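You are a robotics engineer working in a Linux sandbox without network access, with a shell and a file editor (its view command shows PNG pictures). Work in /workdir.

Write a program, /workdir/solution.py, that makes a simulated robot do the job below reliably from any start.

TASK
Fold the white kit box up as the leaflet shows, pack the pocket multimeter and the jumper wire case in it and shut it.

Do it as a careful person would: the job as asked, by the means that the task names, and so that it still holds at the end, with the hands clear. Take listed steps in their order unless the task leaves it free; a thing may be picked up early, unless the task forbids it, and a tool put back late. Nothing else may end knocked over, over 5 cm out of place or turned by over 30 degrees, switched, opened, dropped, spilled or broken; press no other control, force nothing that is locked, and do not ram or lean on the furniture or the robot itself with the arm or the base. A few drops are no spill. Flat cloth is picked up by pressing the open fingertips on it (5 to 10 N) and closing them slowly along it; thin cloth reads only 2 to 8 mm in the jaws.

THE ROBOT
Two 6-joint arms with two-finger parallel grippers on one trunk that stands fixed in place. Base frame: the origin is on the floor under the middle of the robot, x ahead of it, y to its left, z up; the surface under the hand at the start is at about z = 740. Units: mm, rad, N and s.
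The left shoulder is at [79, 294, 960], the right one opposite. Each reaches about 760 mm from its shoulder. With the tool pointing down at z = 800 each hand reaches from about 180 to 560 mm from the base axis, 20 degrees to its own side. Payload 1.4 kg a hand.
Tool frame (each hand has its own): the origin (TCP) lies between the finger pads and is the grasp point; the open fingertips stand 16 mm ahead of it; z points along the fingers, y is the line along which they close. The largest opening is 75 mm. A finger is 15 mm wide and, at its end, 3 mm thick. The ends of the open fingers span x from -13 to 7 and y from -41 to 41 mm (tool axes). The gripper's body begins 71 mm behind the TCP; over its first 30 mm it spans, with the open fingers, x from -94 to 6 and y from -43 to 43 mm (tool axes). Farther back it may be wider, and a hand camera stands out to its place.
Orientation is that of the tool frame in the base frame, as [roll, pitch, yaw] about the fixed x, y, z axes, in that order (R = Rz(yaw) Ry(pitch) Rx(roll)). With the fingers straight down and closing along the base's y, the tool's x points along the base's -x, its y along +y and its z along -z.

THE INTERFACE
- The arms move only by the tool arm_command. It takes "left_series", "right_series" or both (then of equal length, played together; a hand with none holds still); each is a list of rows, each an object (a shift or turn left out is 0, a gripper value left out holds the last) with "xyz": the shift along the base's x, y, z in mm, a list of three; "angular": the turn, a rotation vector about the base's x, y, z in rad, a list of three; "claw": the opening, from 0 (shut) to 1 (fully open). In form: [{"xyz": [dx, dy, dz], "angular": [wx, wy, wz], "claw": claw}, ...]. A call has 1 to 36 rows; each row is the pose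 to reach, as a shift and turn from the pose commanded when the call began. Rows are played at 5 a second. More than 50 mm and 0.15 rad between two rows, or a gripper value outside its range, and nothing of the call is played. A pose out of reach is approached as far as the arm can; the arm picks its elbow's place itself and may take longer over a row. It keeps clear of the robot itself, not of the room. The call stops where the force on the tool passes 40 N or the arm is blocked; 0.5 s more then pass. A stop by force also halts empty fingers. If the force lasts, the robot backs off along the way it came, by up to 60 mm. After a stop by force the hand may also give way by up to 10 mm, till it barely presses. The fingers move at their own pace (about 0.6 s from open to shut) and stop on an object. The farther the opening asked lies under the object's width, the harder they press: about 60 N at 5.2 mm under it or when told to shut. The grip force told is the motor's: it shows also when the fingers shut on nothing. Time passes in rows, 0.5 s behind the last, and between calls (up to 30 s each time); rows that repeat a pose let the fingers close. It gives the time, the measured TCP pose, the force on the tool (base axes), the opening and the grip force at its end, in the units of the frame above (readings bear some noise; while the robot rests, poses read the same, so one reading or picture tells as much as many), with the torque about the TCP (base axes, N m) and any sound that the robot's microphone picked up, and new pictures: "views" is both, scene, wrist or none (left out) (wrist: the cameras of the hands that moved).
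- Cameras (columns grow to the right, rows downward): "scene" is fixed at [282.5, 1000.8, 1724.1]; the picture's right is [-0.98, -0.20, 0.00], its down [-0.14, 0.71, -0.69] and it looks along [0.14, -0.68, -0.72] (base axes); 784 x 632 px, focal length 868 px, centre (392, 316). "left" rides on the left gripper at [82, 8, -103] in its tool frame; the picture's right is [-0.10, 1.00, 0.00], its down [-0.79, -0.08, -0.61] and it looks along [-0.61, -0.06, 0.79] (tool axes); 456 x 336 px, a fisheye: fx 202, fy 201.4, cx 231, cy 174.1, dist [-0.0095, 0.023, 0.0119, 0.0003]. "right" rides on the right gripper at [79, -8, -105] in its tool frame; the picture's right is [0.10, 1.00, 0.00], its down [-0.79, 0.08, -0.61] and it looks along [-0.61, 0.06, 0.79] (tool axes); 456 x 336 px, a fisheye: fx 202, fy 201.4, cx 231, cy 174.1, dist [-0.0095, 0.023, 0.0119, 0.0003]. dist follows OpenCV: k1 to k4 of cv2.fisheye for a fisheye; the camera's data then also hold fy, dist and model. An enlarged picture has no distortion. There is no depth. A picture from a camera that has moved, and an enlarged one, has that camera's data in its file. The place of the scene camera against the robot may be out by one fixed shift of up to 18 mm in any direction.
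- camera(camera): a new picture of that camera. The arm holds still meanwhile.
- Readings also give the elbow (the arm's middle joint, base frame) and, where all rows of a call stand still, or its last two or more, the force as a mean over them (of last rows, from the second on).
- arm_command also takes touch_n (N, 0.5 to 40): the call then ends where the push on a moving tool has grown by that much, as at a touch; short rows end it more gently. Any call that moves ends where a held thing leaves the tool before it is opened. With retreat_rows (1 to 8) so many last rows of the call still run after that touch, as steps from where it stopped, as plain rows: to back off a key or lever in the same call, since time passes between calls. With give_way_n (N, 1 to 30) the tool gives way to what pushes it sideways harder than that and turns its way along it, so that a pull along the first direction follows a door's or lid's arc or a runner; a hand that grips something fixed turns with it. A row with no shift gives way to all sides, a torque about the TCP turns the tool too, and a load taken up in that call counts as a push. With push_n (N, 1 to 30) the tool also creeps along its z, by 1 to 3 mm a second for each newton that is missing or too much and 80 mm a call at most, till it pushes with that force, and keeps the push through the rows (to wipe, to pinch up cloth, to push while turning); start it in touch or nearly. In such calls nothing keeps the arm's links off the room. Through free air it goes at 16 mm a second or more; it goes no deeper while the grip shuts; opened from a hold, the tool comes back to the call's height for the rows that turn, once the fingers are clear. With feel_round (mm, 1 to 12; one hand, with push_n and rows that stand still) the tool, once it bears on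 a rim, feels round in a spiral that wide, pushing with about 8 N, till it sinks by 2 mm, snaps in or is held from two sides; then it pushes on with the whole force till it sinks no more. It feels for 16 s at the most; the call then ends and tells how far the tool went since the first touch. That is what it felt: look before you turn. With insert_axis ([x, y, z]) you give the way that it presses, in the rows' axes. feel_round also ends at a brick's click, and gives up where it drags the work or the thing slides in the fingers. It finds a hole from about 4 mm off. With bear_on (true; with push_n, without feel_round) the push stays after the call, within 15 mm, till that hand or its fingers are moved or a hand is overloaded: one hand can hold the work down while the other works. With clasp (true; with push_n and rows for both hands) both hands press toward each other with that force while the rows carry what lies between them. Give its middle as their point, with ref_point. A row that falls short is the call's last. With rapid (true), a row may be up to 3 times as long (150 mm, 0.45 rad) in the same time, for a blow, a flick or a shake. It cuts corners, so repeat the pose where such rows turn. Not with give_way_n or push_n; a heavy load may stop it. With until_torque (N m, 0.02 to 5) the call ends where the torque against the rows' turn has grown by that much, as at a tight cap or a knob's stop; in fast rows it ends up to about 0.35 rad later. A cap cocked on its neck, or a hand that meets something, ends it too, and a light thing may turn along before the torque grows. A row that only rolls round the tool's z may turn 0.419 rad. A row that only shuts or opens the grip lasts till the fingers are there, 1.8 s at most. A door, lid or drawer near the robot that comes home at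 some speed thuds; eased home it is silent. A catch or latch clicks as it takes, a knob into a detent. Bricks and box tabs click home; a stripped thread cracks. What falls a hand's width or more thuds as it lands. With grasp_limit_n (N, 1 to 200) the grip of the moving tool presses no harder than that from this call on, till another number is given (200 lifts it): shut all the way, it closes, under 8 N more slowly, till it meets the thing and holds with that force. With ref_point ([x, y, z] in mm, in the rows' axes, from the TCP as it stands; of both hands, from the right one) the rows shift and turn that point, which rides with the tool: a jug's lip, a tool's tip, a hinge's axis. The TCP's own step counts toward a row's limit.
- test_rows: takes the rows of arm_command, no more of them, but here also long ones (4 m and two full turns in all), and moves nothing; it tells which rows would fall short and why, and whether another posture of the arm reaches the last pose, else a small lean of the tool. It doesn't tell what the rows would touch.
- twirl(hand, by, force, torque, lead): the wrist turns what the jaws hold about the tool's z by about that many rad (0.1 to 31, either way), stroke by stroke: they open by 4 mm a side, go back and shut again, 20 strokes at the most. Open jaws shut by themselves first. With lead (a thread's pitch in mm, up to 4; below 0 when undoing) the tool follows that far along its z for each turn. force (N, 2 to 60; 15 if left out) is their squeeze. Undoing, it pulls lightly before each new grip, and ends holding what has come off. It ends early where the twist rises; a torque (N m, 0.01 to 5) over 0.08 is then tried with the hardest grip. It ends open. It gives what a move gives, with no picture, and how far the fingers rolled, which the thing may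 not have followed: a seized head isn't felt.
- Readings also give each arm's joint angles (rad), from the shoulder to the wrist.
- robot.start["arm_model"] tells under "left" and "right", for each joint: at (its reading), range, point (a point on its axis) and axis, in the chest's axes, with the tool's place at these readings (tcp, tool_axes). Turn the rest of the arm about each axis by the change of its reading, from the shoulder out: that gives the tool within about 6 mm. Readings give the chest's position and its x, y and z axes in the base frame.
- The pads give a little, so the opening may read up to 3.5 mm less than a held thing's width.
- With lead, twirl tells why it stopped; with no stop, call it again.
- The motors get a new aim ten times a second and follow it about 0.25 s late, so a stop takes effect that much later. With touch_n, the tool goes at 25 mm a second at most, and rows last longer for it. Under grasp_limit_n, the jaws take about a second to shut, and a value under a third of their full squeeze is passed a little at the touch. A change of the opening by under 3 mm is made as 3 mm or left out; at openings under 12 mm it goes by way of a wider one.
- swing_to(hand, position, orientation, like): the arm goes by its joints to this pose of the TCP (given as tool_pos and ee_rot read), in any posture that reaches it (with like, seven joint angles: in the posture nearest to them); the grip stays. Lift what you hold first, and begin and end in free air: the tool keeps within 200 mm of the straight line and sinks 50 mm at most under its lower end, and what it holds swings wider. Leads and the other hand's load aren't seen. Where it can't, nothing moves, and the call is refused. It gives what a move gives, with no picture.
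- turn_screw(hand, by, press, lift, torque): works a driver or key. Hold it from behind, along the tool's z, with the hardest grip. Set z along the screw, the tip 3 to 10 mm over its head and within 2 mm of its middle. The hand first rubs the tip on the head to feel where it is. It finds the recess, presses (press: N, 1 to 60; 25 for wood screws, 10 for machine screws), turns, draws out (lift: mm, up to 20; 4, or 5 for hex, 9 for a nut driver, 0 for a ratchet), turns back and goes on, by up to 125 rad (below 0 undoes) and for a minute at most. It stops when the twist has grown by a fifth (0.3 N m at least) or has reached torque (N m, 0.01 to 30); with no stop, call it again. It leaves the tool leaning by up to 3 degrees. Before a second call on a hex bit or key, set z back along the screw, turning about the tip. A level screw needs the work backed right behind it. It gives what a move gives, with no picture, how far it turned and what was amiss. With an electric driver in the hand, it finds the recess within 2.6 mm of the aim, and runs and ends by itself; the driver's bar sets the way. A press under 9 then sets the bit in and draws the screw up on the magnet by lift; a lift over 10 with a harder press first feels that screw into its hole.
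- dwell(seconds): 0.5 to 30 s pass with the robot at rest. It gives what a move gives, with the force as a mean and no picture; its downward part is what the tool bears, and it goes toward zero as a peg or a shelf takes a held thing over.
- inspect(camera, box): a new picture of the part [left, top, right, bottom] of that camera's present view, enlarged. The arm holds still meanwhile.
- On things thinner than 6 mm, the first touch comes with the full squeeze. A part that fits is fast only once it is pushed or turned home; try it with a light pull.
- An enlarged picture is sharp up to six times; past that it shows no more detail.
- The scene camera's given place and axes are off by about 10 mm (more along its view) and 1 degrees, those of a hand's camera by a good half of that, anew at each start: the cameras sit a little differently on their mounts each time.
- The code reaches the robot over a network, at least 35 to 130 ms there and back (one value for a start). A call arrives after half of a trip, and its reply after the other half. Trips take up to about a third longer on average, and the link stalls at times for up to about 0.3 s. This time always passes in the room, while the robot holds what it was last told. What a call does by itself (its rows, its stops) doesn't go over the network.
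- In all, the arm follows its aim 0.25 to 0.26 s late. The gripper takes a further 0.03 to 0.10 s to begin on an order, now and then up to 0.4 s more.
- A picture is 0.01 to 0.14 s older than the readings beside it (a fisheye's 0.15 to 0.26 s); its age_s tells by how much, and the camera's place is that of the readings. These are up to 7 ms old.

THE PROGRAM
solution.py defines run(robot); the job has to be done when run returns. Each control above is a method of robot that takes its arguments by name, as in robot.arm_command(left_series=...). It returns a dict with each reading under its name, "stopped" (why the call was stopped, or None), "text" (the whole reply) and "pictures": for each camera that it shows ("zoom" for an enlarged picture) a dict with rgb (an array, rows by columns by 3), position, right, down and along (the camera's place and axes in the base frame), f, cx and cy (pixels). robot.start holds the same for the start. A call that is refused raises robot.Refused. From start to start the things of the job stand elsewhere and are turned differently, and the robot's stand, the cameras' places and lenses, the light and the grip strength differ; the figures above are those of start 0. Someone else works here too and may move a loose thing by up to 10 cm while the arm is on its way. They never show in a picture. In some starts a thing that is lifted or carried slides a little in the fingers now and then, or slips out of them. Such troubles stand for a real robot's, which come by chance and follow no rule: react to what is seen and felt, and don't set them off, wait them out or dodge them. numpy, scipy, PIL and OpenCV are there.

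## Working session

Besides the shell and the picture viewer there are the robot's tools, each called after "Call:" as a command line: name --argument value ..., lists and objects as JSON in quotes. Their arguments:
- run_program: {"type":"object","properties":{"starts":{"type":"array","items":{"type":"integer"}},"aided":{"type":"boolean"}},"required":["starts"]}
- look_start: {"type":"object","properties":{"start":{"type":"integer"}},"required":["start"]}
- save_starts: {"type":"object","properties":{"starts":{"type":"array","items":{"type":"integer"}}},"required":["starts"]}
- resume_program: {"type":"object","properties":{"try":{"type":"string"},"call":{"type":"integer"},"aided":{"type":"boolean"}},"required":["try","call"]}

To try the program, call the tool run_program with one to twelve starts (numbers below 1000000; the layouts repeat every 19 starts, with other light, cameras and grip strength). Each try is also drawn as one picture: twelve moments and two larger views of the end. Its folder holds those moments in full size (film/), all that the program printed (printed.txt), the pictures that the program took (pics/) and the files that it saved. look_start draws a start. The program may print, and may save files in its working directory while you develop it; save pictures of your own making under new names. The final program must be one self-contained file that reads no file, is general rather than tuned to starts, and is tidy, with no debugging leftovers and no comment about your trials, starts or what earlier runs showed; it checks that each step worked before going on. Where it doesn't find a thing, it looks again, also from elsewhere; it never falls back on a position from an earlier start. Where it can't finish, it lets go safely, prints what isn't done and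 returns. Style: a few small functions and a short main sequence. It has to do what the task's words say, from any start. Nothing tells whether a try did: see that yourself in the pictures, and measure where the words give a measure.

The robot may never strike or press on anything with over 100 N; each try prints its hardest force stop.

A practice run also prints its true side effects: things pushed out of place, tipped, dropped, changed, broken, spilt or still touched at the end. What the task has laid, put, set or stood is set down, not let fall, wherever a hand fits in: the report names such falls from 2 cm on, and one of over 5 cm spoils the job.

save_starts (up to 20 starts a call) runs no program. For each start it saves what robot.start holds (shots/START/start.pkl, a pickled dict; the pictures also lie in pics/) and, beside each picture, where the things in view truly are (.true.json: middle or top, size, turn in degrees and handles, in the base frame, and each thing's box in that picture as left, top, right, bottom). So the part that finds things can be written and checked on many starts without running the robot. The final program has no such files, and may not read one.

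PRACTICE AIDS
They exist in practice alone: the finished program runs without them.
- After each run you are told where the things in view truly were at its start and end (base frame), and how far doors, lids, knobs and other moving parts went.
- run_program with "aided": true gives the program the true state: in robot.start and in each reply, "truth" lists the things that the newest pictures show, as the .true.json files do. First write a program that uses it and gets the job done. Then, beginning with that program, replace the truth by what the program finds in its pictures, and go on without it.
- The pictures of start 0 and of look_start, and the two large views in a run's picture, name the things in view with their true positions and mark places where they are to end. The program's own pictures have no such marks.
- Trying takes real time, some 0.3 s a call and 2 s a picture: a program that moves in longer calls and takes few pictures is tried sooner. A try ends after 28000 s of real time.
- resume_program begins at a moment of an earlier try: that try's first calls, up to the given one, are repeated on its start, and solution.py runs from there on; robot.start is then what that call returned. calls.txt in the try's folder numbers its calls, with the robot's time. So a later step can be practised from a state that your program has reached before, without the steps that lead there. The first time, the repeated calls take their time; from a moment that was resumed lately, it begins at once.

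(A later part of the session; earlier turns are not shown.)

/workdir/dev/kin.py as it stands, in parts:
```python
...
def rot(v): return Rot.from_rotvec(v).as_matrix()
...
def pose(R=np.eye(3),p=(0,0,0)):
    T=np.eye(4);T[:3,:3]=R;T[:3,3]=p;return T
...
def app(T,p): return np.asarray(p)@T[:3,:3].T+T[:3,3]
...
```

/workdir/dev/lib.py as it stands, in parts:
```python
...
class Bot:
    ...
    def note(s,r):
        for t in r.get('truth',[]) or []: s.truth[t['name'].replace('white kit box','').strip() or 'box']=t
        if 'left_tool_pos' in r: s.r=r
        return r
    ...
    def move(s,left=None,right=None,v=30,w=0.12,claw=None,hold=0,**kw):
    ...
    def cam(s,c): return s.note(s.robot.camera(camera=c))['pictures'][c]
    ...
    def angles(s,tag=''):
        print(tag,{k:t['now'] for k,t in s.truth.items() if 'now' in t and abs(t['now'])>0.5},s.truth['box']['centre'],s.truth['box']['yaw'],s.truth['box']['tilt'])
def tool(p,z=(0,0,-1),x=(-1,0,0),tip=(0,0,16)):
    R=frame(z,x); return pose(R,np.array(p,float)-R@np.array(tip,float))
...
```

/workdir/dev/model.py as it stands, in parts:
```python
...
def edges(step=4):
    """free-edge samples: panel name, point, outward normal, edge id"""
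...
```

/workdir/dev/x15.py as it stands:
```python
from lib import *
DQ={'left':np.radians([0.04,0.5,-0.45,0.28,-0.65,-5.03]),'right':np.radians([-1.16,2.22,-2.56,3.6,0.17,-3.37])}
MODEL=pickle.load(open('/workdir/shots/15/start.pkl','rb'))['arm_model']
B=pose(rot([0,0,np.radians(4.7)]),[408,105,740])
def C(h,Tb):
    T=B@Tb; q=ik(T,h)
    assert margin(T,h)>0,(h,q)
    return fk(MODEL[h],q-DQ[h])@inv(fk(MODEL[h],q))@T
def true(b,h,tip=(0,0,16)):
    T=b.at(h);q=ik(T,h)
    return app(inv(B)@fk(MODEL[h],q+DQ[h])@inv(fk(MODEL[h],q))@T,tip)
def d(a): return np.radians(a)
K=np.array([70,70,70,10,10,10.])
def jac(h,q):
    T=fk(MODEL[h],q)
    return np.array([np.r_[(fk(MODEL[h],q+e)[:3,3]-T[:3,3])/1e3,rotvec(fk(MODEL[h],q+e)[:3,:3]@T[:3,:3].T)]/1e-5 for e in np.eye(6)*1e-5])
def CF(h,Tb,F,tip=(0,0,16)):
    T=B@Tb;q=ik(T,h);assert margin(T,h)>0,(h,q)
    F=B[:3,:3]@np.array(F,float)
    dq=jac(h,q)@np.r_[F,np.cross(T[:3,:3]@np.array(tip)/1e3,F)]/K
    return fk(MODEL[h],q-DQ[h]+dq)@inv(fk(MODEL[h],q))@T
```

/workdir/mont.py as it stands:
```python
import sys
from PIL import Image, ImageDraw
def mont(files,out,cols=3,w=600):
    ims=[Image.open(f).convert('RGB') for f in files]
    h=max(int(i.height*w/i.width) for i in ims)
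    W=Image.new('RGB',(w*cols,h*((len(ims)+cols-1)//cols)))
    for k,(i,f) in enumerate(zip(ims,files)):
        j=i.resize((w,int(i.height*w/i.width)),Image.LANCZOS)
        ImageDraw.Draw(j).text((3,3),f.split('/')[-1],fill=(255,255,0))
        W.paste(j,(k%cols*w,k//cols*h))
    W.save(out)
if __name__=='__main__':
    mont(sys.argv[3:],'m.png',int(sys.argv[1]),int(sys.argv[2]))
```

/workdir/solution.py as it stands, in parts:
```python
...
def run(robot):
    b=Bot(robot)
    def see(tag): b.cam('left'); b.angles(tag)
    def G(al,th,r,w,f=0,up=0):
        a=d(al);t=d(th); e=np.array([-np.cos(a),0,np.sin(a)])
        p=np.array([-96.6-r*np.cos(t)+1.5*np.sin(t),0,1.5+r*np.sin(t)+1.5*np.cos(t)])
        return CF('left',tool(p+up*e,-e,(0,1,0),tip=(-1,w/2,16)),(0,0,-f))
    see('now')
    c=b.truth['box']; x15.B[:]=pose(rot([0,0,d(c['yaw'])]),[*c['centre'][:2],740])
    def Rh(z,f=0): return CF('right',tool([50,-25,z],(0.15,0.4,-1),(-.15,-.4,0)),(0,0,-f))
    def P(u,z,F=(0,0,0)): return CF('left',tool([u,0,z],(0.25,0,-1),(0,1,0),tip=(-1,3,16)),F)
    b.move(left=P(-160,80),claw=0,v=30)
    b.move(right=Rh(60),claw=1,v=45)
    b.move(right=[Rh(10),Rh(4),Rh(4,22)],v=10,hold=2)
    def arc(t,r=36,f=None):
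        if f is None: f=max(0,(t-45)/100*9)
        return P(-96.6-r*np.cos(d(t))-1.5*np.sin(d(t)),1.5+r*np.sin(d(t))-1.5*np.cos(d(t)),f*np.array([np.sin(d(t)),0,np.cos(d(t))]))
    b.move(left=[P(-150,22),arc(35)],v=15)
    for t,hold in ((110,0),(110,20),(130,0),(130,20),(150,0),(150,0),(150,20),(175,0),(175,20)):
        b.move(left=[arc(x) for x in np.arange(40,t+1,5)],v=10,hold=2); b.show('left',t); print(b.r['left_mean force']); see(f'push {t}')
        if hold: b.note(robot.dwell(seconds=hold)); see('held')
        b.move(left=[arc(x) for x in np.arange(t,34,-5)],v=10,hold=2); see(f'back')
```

View /workdir/m.png

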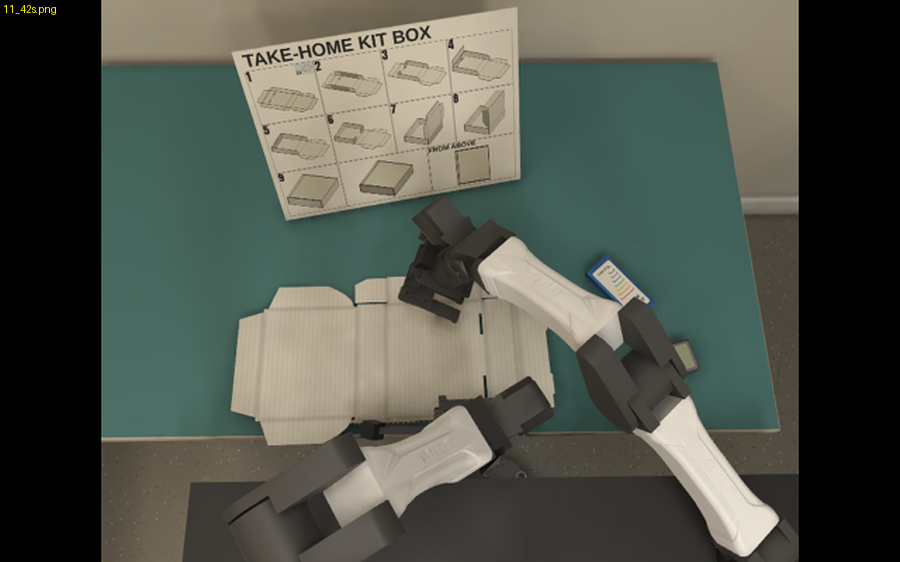

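```bash
cd /workdir; python - <<'E'
s=open('solution.py').read()
s=s.replace("tool([50,-25,z],(0.15,0.4,-1),(-.15,-.4,0))","tool([45,-50,z],(0.15,0.6,-1),(-.15,-.6,0))").replace("tool([u,0,z],(0.25,0,-1)","tool([u,0,z],(0.2,-.5,-1)").replace("Rh(4,22)","Rh(4,18)")
open('solution.py','w').write(s)
E
cat >> dev/lib.py <<'E'
E
cat > last.sh <<'E'
#!/bin/bash
cat $(ls -d /workdir/runs/* | tail -1)/printed.txt | cut -c1-${2:-200} | head -${1:-60}
E
chmod +x last.sh
```

```text
(no output)
```

Call:
resume_program --try "016_start15" --call 21 --aided true

```text
start 15: the program ran to its end; ended at 236 s after 49 calls; force stops 0; side effects: kit box is still touched; kit box left side is still touched; picture: runs/018_start15/film.png
truly, at the start (base frame, mm): white kit box middle [408.0, 105.0, 741.0], turned 5.0 degrees; pocket multimeter middle [339.0, -268.0, 751.0], turned -165.0 degrees; white kit box inside top [408.0, 107.0, 743.0], turned 5.0 degrees; jumper wire case middle [467.0, -211.0, 749.0], turned 131.0 degrees; white kit box inner wall middle [421.0, -53.0, 741.0], turned to 0.0 degrees (shut 90.0, open 0.0); white kit box wall top middle [419.0, -26.0, 741.0], turned to -0.0 degrees (shut 90.0, open 0.0); white kit box left front ear middle [297.0, -12.0, 741.0], turned to -0.0 degrees (shut 90.0, open 0.0); white kit box lid flap middle [383.0, 405.0, 741.0], turned to 0.0 degrees (shut 90.0, open 0.0); white kit box front wall middle [417.0, 0.0, 741.0], turned to -0.0 degrees (shut 90.0, open 0.0); white kit box left lid wing middle [281.0, 304.0, 741.0], turned to 0.0 degrees (shut 90.0, open 0.0); white kit box lid middle [391.0, 310.0, 741.0], turned to 0.0 degrees (shut 90.0, open 0.0); white kit box right front ear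 middle [537.0, 8.0, 741.0], turned to -0.0 degrees (shut 90.0, open 0.0); white kit box left back ear middle [280.0, 200.0, 741.0], turned to 0.0 degrees (shut 90.0, open 0.0); white kit box left side middle [288.0, 95.0, 741.0], turned to 0.0 degrees (shut 90.0, open 0.0); white kit box right lid wing middle [501.0, 322.0, 741.0], turned to 0.0 degrees (shut 90.0, open 0.0); white kit box back wall middle [399.0, 210.0, 741.0], turned to -0.0 degrees (shut 90.0, open 0.0)
truly, at the end (base frame, mm): white kit box middle [411.0, 104.0, 741.0], turned 4.0 degrees; pocket multimeter middle [339.0, -268.0, 751.0], turned -165.0 degrees; white kit box inside top [411.0, 106.0, 743.0], turned 4.0 degrees; jumper wire case middle [467.0, -211.0, 749.0], turned 131.0 degrees; white kit box left side middle [298.0, 97.0, 758.0], turned to 44.6 degrees (shut 90.0, open 0.0); white kit box front wall middle [418.0, -1.0, 742.0], turned to 0.1 degrees (shut 90.0, open 0.0); white kit box wall top middle [420.0, -28.0, 742.0], turned to -0.0 degrees (shut 90.0, open 0.0); white kit box right front ear middle [538.0, 5.0, 742.0], turned to 0.0 degrees (shut 90.0, open 0.0); white kit box right side middle [531.0, 112.0, 742.0], turned to 0.1 degrees (shut 90.0, open 0.0); white kit box left back ear middle [291.0, 201.0, 758.0], turned to -1.1 degrees (shut 90.0, open 0.0); white kit box inner wall middle [421.0, -54.0, 742.0], turned to -0.0 degrees (shut 90.0, open 0.0); white kit box left front ear middle [305.0, -10.0, 758.0], turned to -1.1 degrees (shut 90.0, open 0.0); white kit box back wall middle [404.0, 209.0, 742.0], turned to 0.1 degrees (shut 90.0, open 0.0); white kit box right back ear middle [524.0, 216.0, 742.0], turned to 0.1 degrees (shut 90.0, open 0.0);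 white kit box left lid wing middle [288.0, 305.0, 742.0], turned to 0.0 degrees (shut 90.0, open 0.0); white kit box lid middle [398.0, 309.0, 742.0], turned to -0.1 degrees (shut 90.0, open 0.0)
truly, parts that move: white kit box inner wall turns from 90 (shut) to 0 (open) degrees: 0 at the start, 0 to 0 on the way, -0 at the end; white kit box wall top turns from 90 (shut) to 0 (open) degrees: -0 at the start, -0 to -0 on the way, -0 at the end; white kit box left front ear turns from 90 (shut) to 0 (open) degrees: -0 at the start, -6.3 to 0.1 on the way, -1.1 at the end; white kit box lid flap turns from 90 (shut) to 0 (open) degrees: 0 at the start, 0 to 0 on the way, 0 at the end; white kit box front wall turns from 90 (shut) to 0 (open) degrees: -0 at the start, -0 to 0.1 on the way, 0.1 at the end; white kit box left lid wing turns from 90 (shut) to 0 (open) degrees: 0 at the start, 0 to 0 on the way, 0 at the end; white kit box lid turns from 90 (shut) to 0 (open) degrees: 0 at the start, -0.1 to 0 on the way, -0.1 at the end; white kit box right front ear turns from 90 (shut) to 0 (open) degrees: -0 at the start, -0 to -0 on the way, 0 at the end
, 'left back ear': -6.3, 'left front ear': -6.3} [411.0, 104.0, 741.0] 4.0 0
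back {'left side': 42.3, 'left back ear': -1.2, 'left front ear': -1.2} [411.0, 104.0, 741.0] 4.0 0
130 left t 104.3 at [353.5 115.5 789.3] err [-1.4  2.8 -0.3] deg [-0.1  0.1 -0.1] F [0.1, -0.4, -0.1] w 0.0 39.3
[-1.06, 0.03, 0.54]
push 130 {'left side': 60.9, 'left back ear': -1.2, 'left front ear': -1.2} [411.0, 104.0, 741.0] 4.0 0
held {'left side': 60.9, 'left back ear': -1.2, 'left front ear': -1.2} [411.0, 104.0, 741.0] 4.0 0
back {'left side': 44.5, 'left back ear': -1.2, 'left front ear': -1.2} [411.0, 104.0, 741.0] 4.0 0
150 left t 135.8 at [344.7 123.2 768.3] err [1.  0.7 1.5] deg [-0.3 -0.4 -0.2] F [0.2, 0.2, -0.1] w 0.0 39.5
[0.07, -0.51, 0.53]
push 150 {'left side': 60.9, 'left back ear': -1.2, 'left front ear': -1.2} [411.0, 104.0, 741.0] 4.0 0
back {'left side': 42.7, 'left back ear': -1.2, 'left front ear': -1.2} [411.0, 104.0, 741.0] 4.0 0
150 left t 147.3 at [344.6 122.8 766.6] err [ 0.9  0.3 -0.2] deg [-0.2 -0.3 -0.1] F [0.6, -0.2, 0.4] w 0.0 39.2
[-0.97, 0.16, 1.34]
push 150 {'left side': 60.9, 'left back ear': -1.2, 'left front ear': -1.2} [411.0, 104.0, 741.0] 4.0 0
back {'left side': 42.6, 'left back ear': -1.2, 'left front ear': -1.1} [411.0, 104.0, 741.0] 4.0 0
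150 left t 159.0 at [344.5 122.4 768.4] err [ 0.8 -0.1  1.6] deg [-0.2 -0.4 -0.2] F [0.3, 0.4, 0.8] w 0.0 39.5
[-0.47, 0.29, 0.96]
push 150 {'left side': 60.9, 'left back ear': -1.2, 'left front ear': -1.1} [411.0, 104.0, 741.0] 4.0 0
held {'left side': 60.9, 'left back ear': -1.1, 'left front ear': -1.1} [411.0, 104.0, 741.0] 4.0 0
back {'left side': 42.9, 'left back ear': -1.1, 'left front ear': -1.1} [411.0, 104.0, 741.0] 4.0 0
175 left t 192.9 at [335.1 126.6 758.3] err [ 28.8 -10.5  24.5] deg [-2.4 -6.4  0.1] F [-3.8, 2.3, 18.0] w 0.0 39.1
[-4.09, 2.77, 18.86]
push 175 {'left side': 60.9, 'left back ear': -1.1, 'left front ear': -1.1} [411.0, 104.0, 741.0] 4.0 0
back {'left side': 43.9, 'left back ear': -1.1, 'left front ear': -1.1} [411.0, 104.0, 741.0] 4.0 0
175 left t 207.7 at [336.5 125.7 758.3] err [ 30.2 -11.4  24.5] deg [-2.4 -6.8  0.3] F [-2.4, 3.1, 18.4] w 0.0 39.0
[-2.27, 3.21, 18.49]
push 175 {'left side': 60.9, 'left back ear': -1.1, 'left front ear': -1.1} [411.0, 104.0, 741.0] 4.0 0
held {'left side': 60.9, 'left back ear': -1.1, 'left front ear': -1.1} [411.0, 104.0, 741.0] 4.0 0
back {'left side': 44.6, 'left back ear': -1.1, 'left front ear': -1.1} [411.0, 104.0, 741.0] 4.0 0
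```

```bash
cd /workdir; ./last.sh 24
```

```text
now {'left side': 46.8} [411.0, 104.0, 741.0] 4.0 0
110 left t 56.2 at [318.5 111.2 789.1] err [-31.6   6.1 -13.9] deg [ 0.6  7.2 -1.2] F [-5.4, -0.4, 0.4] w 0.0 39.1
[-6.08, 0.42, 1.42]
push 110 {'left side': 113.1} [411.0, 104.0, 741.0] 4.0 0
back {'left side': 59.2} [411.0, 104.0, 741.0] 4.0 0
110 left t 64.6 at [322.1 111.  790.7] err [-28.    5.9 -12.3] deg [ 0.6  6.1 -1.4] F [-4.4, -0.5, 0.1] w 0.0 39.4
[-5.01, -0.5, 0.8]
push 110 {'left side': 117.2} [411.0, 104.0, 741.0] 4.0 0
held {'left side': 118.3} [411.0, 104.0, 741.0] 4.0 0
back {'left side': 69.8} [411.0, 104.0, 741.0] 4.0 0
130 left t 94.4 at [339.8 109.  790.2] err [-15.1  -3.7   0.6] deg [-1.3  3.4 -1.2] F [-5.8, 0.7, 4.2] w 0.0 40.0
[-6.25, 0.02, 5.27]
push 130 {'left side': 137.6, 'left back ear': -6.3, 'left front ear': -6.3} [411.0, 104.0, 741.0] 4.0 0
back {'left side': 42.3, 'left back ear': -1.2, 'left front ear': -1.2} [411.0, 104.0, 741.0] 4.0 0
130 left t 104.3 at [353.5 115.5 789.3] err [-1.4  2.8 -0.3] deg [-0.1  0.1 -0.1] F [0.1, -0.4, -0.1] w 0.0 39.3
[-1.06, 0.03, 0.54]
push 130 {'left side': 60.9, 'left back ear': -1.2, 'left front ear': -1.2} [411.0, 104.0, 741.0] 4.0 0
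held {'left side': 60.9, 'left back ear': -1.2, 'left front ear': -1.2} [411.0, 104.0, 741.0] 4.0 0
back {'left side': 44.5, 'left back ear': -1.2, 'left front ear': -1.2} [411.0, 104.0, 741.0] 4.0 0
150 left t 135.8 at [344.7 123.2 768.3] err [1.  0.7 1.5] deg [-0.3 -0.4 -0.2] F [0.2, 0.2, -0.1] w 0.0 39.5
[0.07, -0.51, 0.53]
push 150 {'left side': 60.9, 'left back ear': -1.2, 'left front ear': -1.2} [411.0, 104.0, 741.0] 4.0 0
back {'left side': 42.7, 'left back ear': -1.2, 'left front ear': -1.2} [411.0, 104.0, 741.0] 4.0 0
150 left t 147.3 at [344.6 122.8 766.6] err [ 0.9  0.3 -0.2] deg [-0.2 -0.3 -0.1] F [0.6, -0.2, 0.4] w 0.0 39.2
```

```bash
cd /workdir; cat > solution.py <<'E'
import sys; sys.path.insert(0,'/workdir/dev')
from x15 import *
import x15
def run(robot):
    b=Bot(robot)
    def see(tag): b.cam('left'); b.angles(f"{b.r['time_s']} {tag}"); return b.truth['left side']['now']
    def G(al,r=30,f=2):
        a=d(al); e=np.array([-np.cos(a),0,np.sin(a)])
        return CF('left',tool(np.array([-96.6,0,1.5])+r*e,-e,(0,1,0),tip=(-1,0,16)),(0,0,-f))
    see('now'); x15.B[:2,3]=[410,105]
    last=95;rest=60
    for t,hold in ((115,0),(115,0),(115,5),(115,15),(115,30),(115,60),(115,120),(115,240)):
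        b.move(left=[G(x) for x in np.linspace(last,t,6)],v=10,hold=2); see('push')
        while hold>0: b.note(robot.dwell(seconds=min(30,hold))); hold-=30
        see('held')
        last=max(62,rest+5)
        b.move(left=[G(x) for x in np.linspace(t,last,6)],v=10,hold=1)
        b.move(left=b.cmd['left'],claw=.45,hold=3); rest=see('    REST')
        b.move(left=b.cmd['left'],claw=0,hold=4)
    b.move(left=b.cmd['left'],claw=.45,hold=3)
    for i in range(4): b.note(robot.dwell(seconds=30)); see('free')
E
```

```text
(no output)
```

Call:
resume_program --try "016_start15" --call 14 --aided true

```text
start 15: the program ran to its end; ended at 715 s after 83 calls; force stops 0; side effects: none; picture: runs/019_start15/film.png
truly, at the start (base frame, mm): white kit box middle [408.0, 105.0, 741.0], turned 5.0 degrees; pocket multimeter middle [339.0, -268.0, 751.0], turned -165.0 degrees; white kit box inside top [408.0, 107.0, 743.0], turned 5.0 degrees; jumper wire case middle [467.0, -211.0, 749.0], turned 131.0 degrees; white kit box inner wall middle [421.0, -53.0, 741.0], turned to 0.0 degrees (shut 90.0, open 0.0); white kit box wall top middle [419.0, -26.0, 741.0], turned to -0.0 degrees (shut 90.0, open 0.0); white kit box left front ear middle [297.0, -12.0, 741.0], turned to -0.0 degrees (shut 90.0, open 0.0); white kit box lid flap middle [383.0, 405.0, 741.0], turned to 0.0 degrees (shut 90.0, open 0.0); white kit box front wall middle [417.0, 0.0, 741.0], turned to -0.0 degrees (shut 90.0, open 0.0); white kit box left lid wing middle [281.0, 304.0, 741.0], turned to 0.0 degrees (shut 90.0, open 0.0); white kit box lid middle [391.0, 310.0, 741.0], turned to 0.0 degrees (shut 90.0, open 0.0); white kit box right front ear middle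 [537.0, 8.0, 741.0], turned to -0.0 degrees (shut 90.0, open 0.0); white kit box left back ear middle [280.0, 200.0, 741.0], turned to 0.0 degrees (shut 90.0, open 0.0); white kit box left side middle [288.0, 95.0, 741.0], turned to 0.0 degrees (shut 90.0, open 0.0); white kit box right lid wing middle [501.0, 322.0, 741.0], turned to 0.0 degrees (shut 90.0, open 0.0); white kit box back wall middle [399.0, 210.0, 741.0], turned to -0.0 degrees (shut 90.0, open 0.0)
truly, at the end (base frame, mm): white kit box middle [404.0, 94.0, 742.0], turned 4.0 degrees; pocket multimeter middle [339.0, -268.0, 751.0], turned -165.0 degrees; white kit box inside top [404.0, 96.0, 743.0], turned 4.0 degrees; jumper wire case middle [467.0, -211.0, 749.0], turned 131.0 degrees; white kit box left side middle [299.0, 86.0, 763.0], turned to 67.9 degrees (shut 90.0, open 0.0); white kit box left back ear middle [291.0, 191.0, 763.0], turned to 0.0 degrees (shut 90.0, open 0.0); white kit box left front ear middle [307.0, -21.0, 763.0], turned to 0.0 degrees (shut 90.0, open 0.0); white kit box back wall middle [396.0, 199.0, 742.0], turned to -0.0 degrees (shut 90.0, open 0.0); white kit box front wall middle [412.0, -11.0, 742.0], turned to 0.1 degrees (shut 90.0, open 0.0); white kit box wall top middle [414.0, -38.0, 742.0], turned to -0.0 degrees (shut 90.0, open 0.0); white kit box left lid wing middle [279.0, 294.0, 742.0], turned to 0.1 degrees (shut 90.0, open 0.0); white kit box inner wall middle [416.0, -64.0, 742.0], turned to -0.0 degrees (shut 90.0, open 0.0); white kit box lid middle [389.0, 299.0, 741.0], turned to 0.0 degrees (shut 90.0, open 0.0); white kit box right side middle [524.0, 103.0, 742.0], turned to 0.2 degrees (shut 90.0, open 0.0); white kit box right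 back ear middle [516.0, 207.0, 742.0], turned to 0.7 degrees (shut 90.0, open 0.0); white kit box right front ear middle [532.0, -4.0, 742.0], turned to 0.1 degrees (shut 90.0, open 0.0)
truly, parts that move: white kit box inner wall turns from 90 (shut) to 0 (open) degrees: 0 at the start, 0 to 0 on the way, -0 at the end; white kit box wall top turns from 90 (shut) to 0 (open) degrees: -0 at the start, -0 to -0 on the way, -0 at the end; white kit box left front ear turns from 90 (shut) to 0 (open) degrees: -0 at the start, -0 to 0.1 on the way, 0 at the end; white kit box lid flap turns from 90 (shut) to 0 (open) degrees: 0 at the start, 0 to 0 on the way, 0 at the end; white kit box front wall turns from 90 (shut) to 0 (open) degrees: -0 at the start, -0 to 0.1 on the way, 0.1 at the end; white kit box left lid wing turns from 90 (shut) to 0 (open) degrees: 0 at the start, 0 to 0.2 on the way, 0.1 at the end; white kit box lid turns from 90 (shut) to 0 (open) degrees: 0 at the start, -0.2 to 0.1 on the way, 0 at the end; white kit box right front ear turns from 90 (shut) to 0 (open) degrees: -0 at the start, -0 to 0.1 on the way, 0.1 at the end
33.4 now {'left side': 92.7} [410.0, 105.0, 741.0] 4.0 0
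35.9 push {'left side': 114.9} [410.0, 105.0, 741.0] 4.0 0
35.9 held {'left side': 114.9} [410.0, 105.0, 741.0] 4.0 0
40.6     REST {'left side': 59.5} [410.0, 105.0, 741.0] 4.0 0
46.0 push {'left side': 116.6} [411.0, 106.0, 742.0] 5.0 0
46.0 held {'left side': 116.6} [411.0, 106.0, 742.0] 5.0 0
50.7     REST {'left side': 63.5, 'right back ear': 0.6} [409.0, 103.0, 741.0] 4.0 0
55.8 push {'left side': 115.5, 'right back ear': 0.6} [416.0, 103.0, 742.0] 5.0 0
61.4 held {'left side': 115.5, 'right back ear': 0.6} [416.0, 103.0, 742.0] 5.0 0
66.0     REST {'left side': 67.3, 'right back ear': 0.7} [407.0, 102.0, 741.0] 4.0 0
71.1 push {'left side': 115.4, 'right back ear': 0.7} [419.0, 102.0, 742.0] 5.0 0
86.7 held {'left side': 115.4, 'right back ear': 0.7} [419.0, 102.0, 742.0] 5.0 0
91.3     REST {'left side': 67.6, 'right back ear': 0.8} [408.0, 102.0, 742.0] 4.0 0
96.4 push {'left side': 115.6, 'right back ear': 0.8} [418.0, 100.0, 742.0] 5.0 0
127.0 held {'left side': 115.6, 'right back ear': 0.8} [419.0, 100.0, 742.0] 5.0 0
131.7     REST {'left side': 67.8, 'right back ear': 0.8} [403.0, 100.0, 742.0] 4.0 0
136.7 push {'left side': 115.7, 'right back ear': 0.8} [419.0, 98.0, 742.0] 5.0 0
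197.9 held {'left side': 115.7, 'right back ear': 0.7} [419.0, 98.0, 742.0] 5.0 0
202.6     REST {'left side': 67.9, 'right back ear': 0.9} [407.0, 98.0, 741.0] 4.0 0
207.6 push {'left side': 115.4, 'back wall': 0.6, 'right back ear': 0.9} [418.0, 96.0, 742.0] 5.0 1
329.9 held {'left side': 115.4, 'right back ear': 0.8} [420.0, 96.0, 742.0] 5.0 0
334.6     REST {'left side': 67.9, 'right back ear': 0.9} [405.0, 96.0, 742.0] 4.0 0
339.6 push {'left side': 115.6, 'right back ear': 0.9} [420.0, 96.0, 742.0] 5.0 0
584.2 held {'left side': 115.6, 'right back ear': 0.7} [421.0, 97.0, 741.0] 5.0 0
588.9     REST {'left side': 67.9, 'right back ear': 0.7} [405.0, 94.0, 742.0] 4.0 0
623.1 free {'left side': 67.9, 'right back ear': 0.7} [404.0, 94.0, 742.0] 4.0 0
653.7 free {'left side': 67.9, 'right back ear': 0.7} [404.0, 94.0, 742.0] 4.0 0
684.4 free {'left side': 67.9, 'right back ear': 0.7} [404.0, 94.0, 742.0] 4.0 0
715.0 free {'left side': 67.9, 'right back ear': 0.7} [404.0, 94.0, 742.0] 4.0 0
```

```bash
cd /workdir; ./last.sh 40
```

```text
33.4 now {'left side': 92.7} [410.0, 105.0, 741.0] 4.0 0
35.9 push {'left side': 114.9} [410.0, 105.0, 741.0] 4.0 0
35.9 held {'left side': 114.9} [410.0, 105.0, 741.0] 4.0 0
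40.6     REST {'left side': 59.5} [410.0, 105.0, 741.0] 4.0 0
46.0 push {'left side': 116.6} [411.0, 106.0, 742.0] 5.0 0
46.0 held {'left side': 116.6} [411.0, 106.0, 742.0] 5.0 0
50.7     REST {'left side': 63.5, 'right back ear': 0.6} [409.0, 103.0, 741.0] 4.0 0
55.8 push {'left side': 115.5, 'right back ear': 0.6} [416.0, 103.0, 742.0] 5.0 0
61.4 held {'left side': 115.5, 'right back ear': 0.6} [416.0, 103.0, 742.0] 5.0 0
66.0     REST {'left side': 67.3, 'right back ear': 0.7} [407.0, 102.0, 741.0] 4.0 0
71.1 push {'left side': 115.4, 'right back ear': 0.7} [419.0, 102.0, 742.0] 5.0 0
86.7 held {'left side': 115.4, 'right back ear': 0.7} [419.0, 102.0, 742.0] 5.0 0
91.3     REST {'left side': 67.6, 'right back ear': 0.8} [408.0, 102.0, 742.0] 4.0 0
96.4 push {'left side': 115.6, 'right back ear': 0.8} [418.0, 100.0, 742.0] 5.0 0
127.0 held {'left side': 115.6, 'right back ear': 0.8} [419.0, 100.0, 742.0] 5.0 0
131.7     REST {'left side': 67.8, 'right back ear': 0.8} [403.0, 100.0, 742.0] 4.0 0
136.7 push {'left side': 115.7, 'right back ear': 0.8} [419.0, 98.0, 742.0] 5.0 0
197.9 held {'left side': 115.7, 'right back ear': 0.7} [419.0, 98.0, 742.0] 5.0 0
202.6     REST {'left side': 67.9, 'right back ear': 0.9} [407.0, 98.0, 741.0] 4.0 0
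207.6 push {'left side': 115.4, 'back wall': 0.6, 'right back ear': 0.9} [418.0, 96.0, 742.0] 5.0 1
329.9 held {'left side': 115.4, 'right back ear': 0.8} [420.0, 96.0, 742.0] 5.0 0
334.6     REST {'left side': 67.9, 'right back ear': 0.9} [405.0, 96.0, 742.0] 4.0 0
339.6 push {'left side': 115.6, 'right back ear': 0.9} [420.0, 96.0, 742.0] 5.0 0
584.2 held {'left side': 115.6, 'right back ear': 0.7} [421.0, 97.0, 741.0] 5.0 0
588.9     REST {'left side': 67.9, 'right back ear': 0.7} [405.0, 94.0, 742.0] 4.0 0
623.1 free {'left side': 67.9, 'right back ear': 0.7} [404.0, 94.0, 742.0] 4.0 0
653.7 free {'left side': 67.9, 'right back ear': 0.7} [404.0, 94.0, 742.0] 4.0 0
684.4 free {'left side': 67.9, 'right back ear': 0.7} [404.0, 94.0, 742.0] 4.0 0
715.0 free {'left side': 67.9, 'right back ear': 0.7} [404.0, 94.0, 742.0] 4.0 0
```

```bash
cd /workdir; python mont.py 2 784 shots/{9,18,7,4}/pics/000_scene.png; python - <<'E'
import json,numpy as np
for s in (9,18,7,4,17,1,8):
    c=json.load(open(f'/workdir/shots/{s}/pics/000_scene.json')); print(s,c['position'],c['f'])
E
```

```text
9 [-176.9, -1238.8, 1746.0] 868.2
18 [26.8, 199.4, 2062.7] 868.2
7 [132.8, 857.8, 1238.2] 682.9
4 [187.0, -114.1, 1828.7] 574.0
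17 [-68.5, -6.1, 2121.1] 868.2
1 [188.5, -156.3, 1711.7] 762.6
8 [-84.7, -450.9, 1718.0] 868.2
```

View /workdir/m.png

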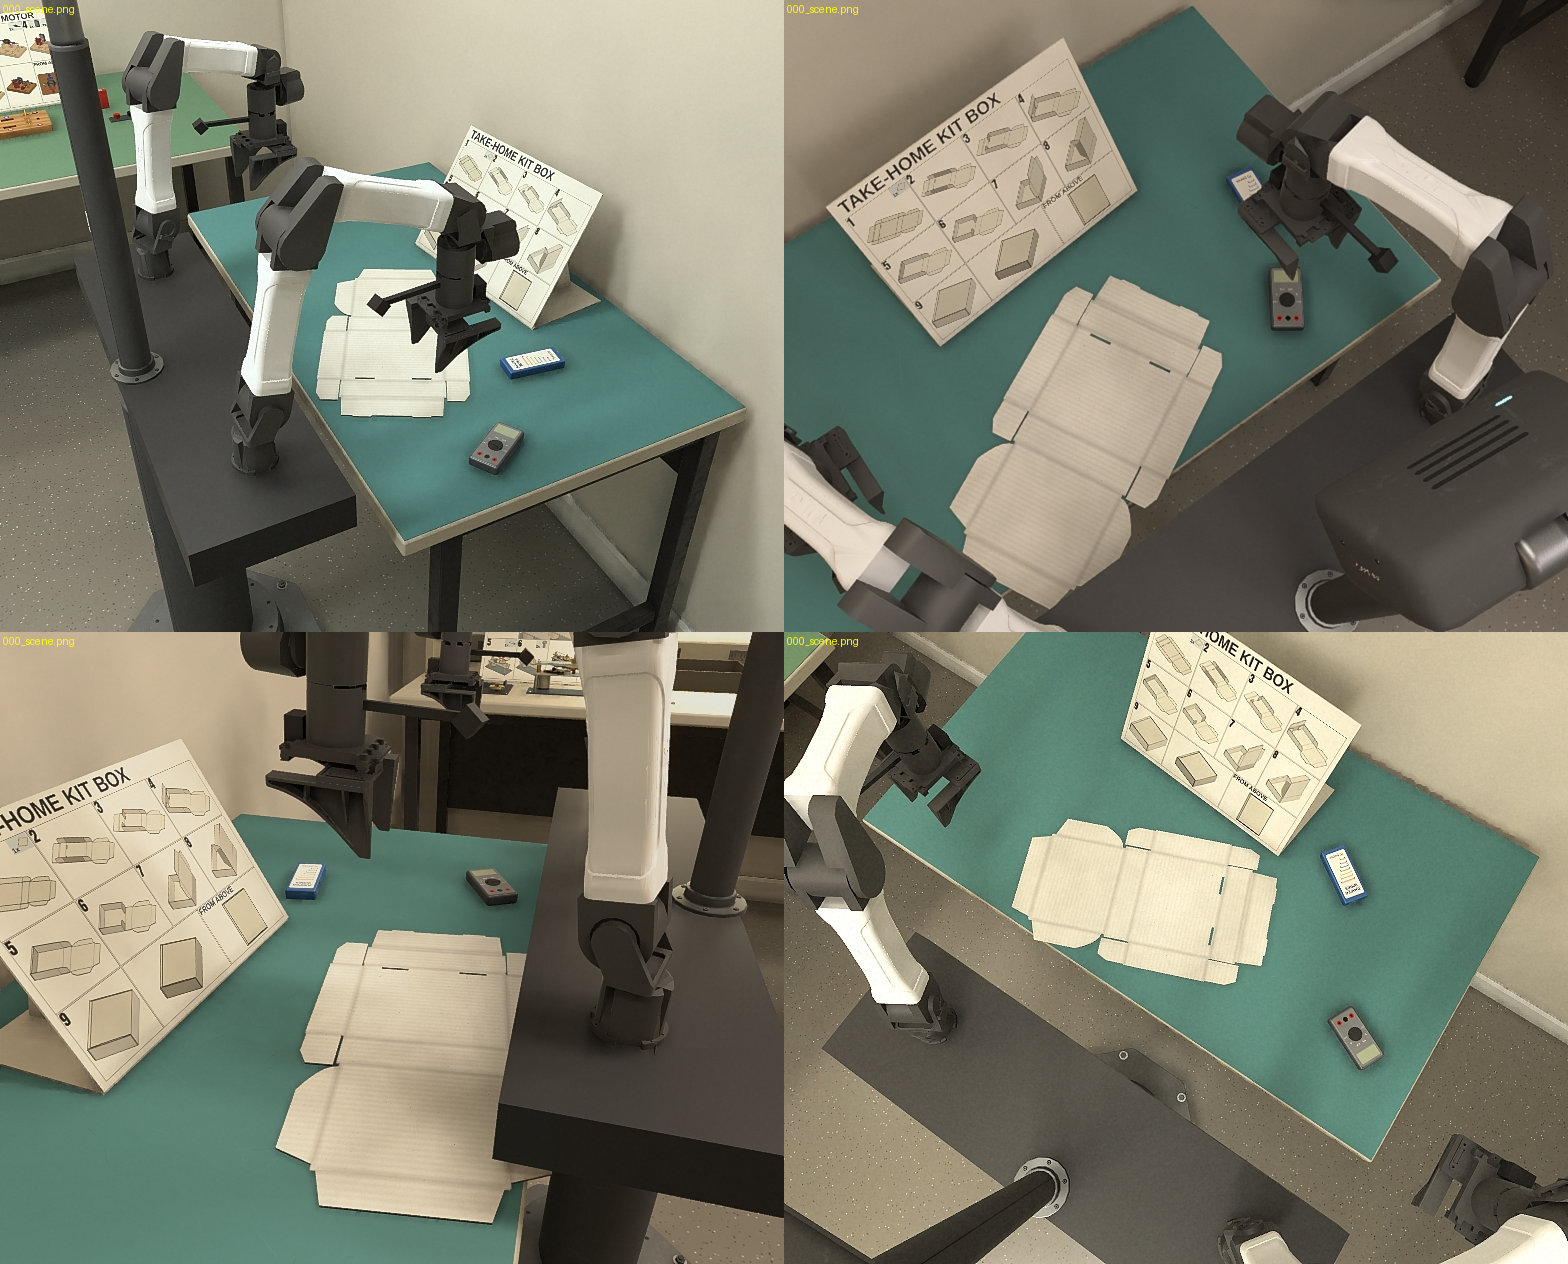

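```bash
cd /workdir; cat > rectall.py <<'E'
import json,numpy as np,cv2,sys
sys.path.insert(0,'dev')
from model import *
ims=[]
S=.5
xs=np.arange(900,50,-1/S); ys=np.arange(700,-560,-1/S)
for s in range(19):
    c=json.load(open(f'shots/{s}/pics/000_scene.json')); im=cv2.imread(f'shots/{s}/pics/000_scene.png')
    Y,X=np.meshgrid(ys,xs)
    P=np.stack([X,Y,0*X+741],-1)-c['position']
    z=P@c['along'];x=P@c['right']/z*c['f']+c['cx'];y=P@c['down']/z*c['f']+c['cy']
    o=cv2.remap(im,x.astype('f4'),y.astype('f4'),cv2.INTER_LINEAR)
    px=lambda x,y:(int((700-y)*S),int((900-x)*S))
    for x in range(100,900,100): cv2.line(o,px(x,700),px(x,-560),(0,255,255) if x==500 else (90,160,160),1)
    for y in range(-500,700,100): cv2.line(o,px(900,y),px(50,y),(0,255,255) if y==0 else (90,160,160),1)
    th={t['name']:t for cc in ('scene','left','right') for t in json.load(open(f'shots/{s}/pics/000_{cc}.true.json'))['things']}
    b=th['white kit box'];B=pose(rot([0,0,np.radians(b['yaw'])]),b['centre'])
    for e in edges(8): cv2.circle(o,px(*app(B,[*e[1],0])[:2]),1,(0,0,255),-1)
    cv2.putText(o,str(s),(5,25),0,.9,(255,255,255),2)
    ims.append(o)
ims.append(ims[0]*0);ims.append(ims[0]*0)
cv2.imwrite('m.png',np.vstack([np.hstack(ims[i:i+3]) for i in range(0,12,3)]))
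cv2.imwrite('m2.png',np.vstack([np.hstack(ims[i:i+3]) for i in range(12,21,3)]))
E
python rectall.py
```

```text
(no output)
```

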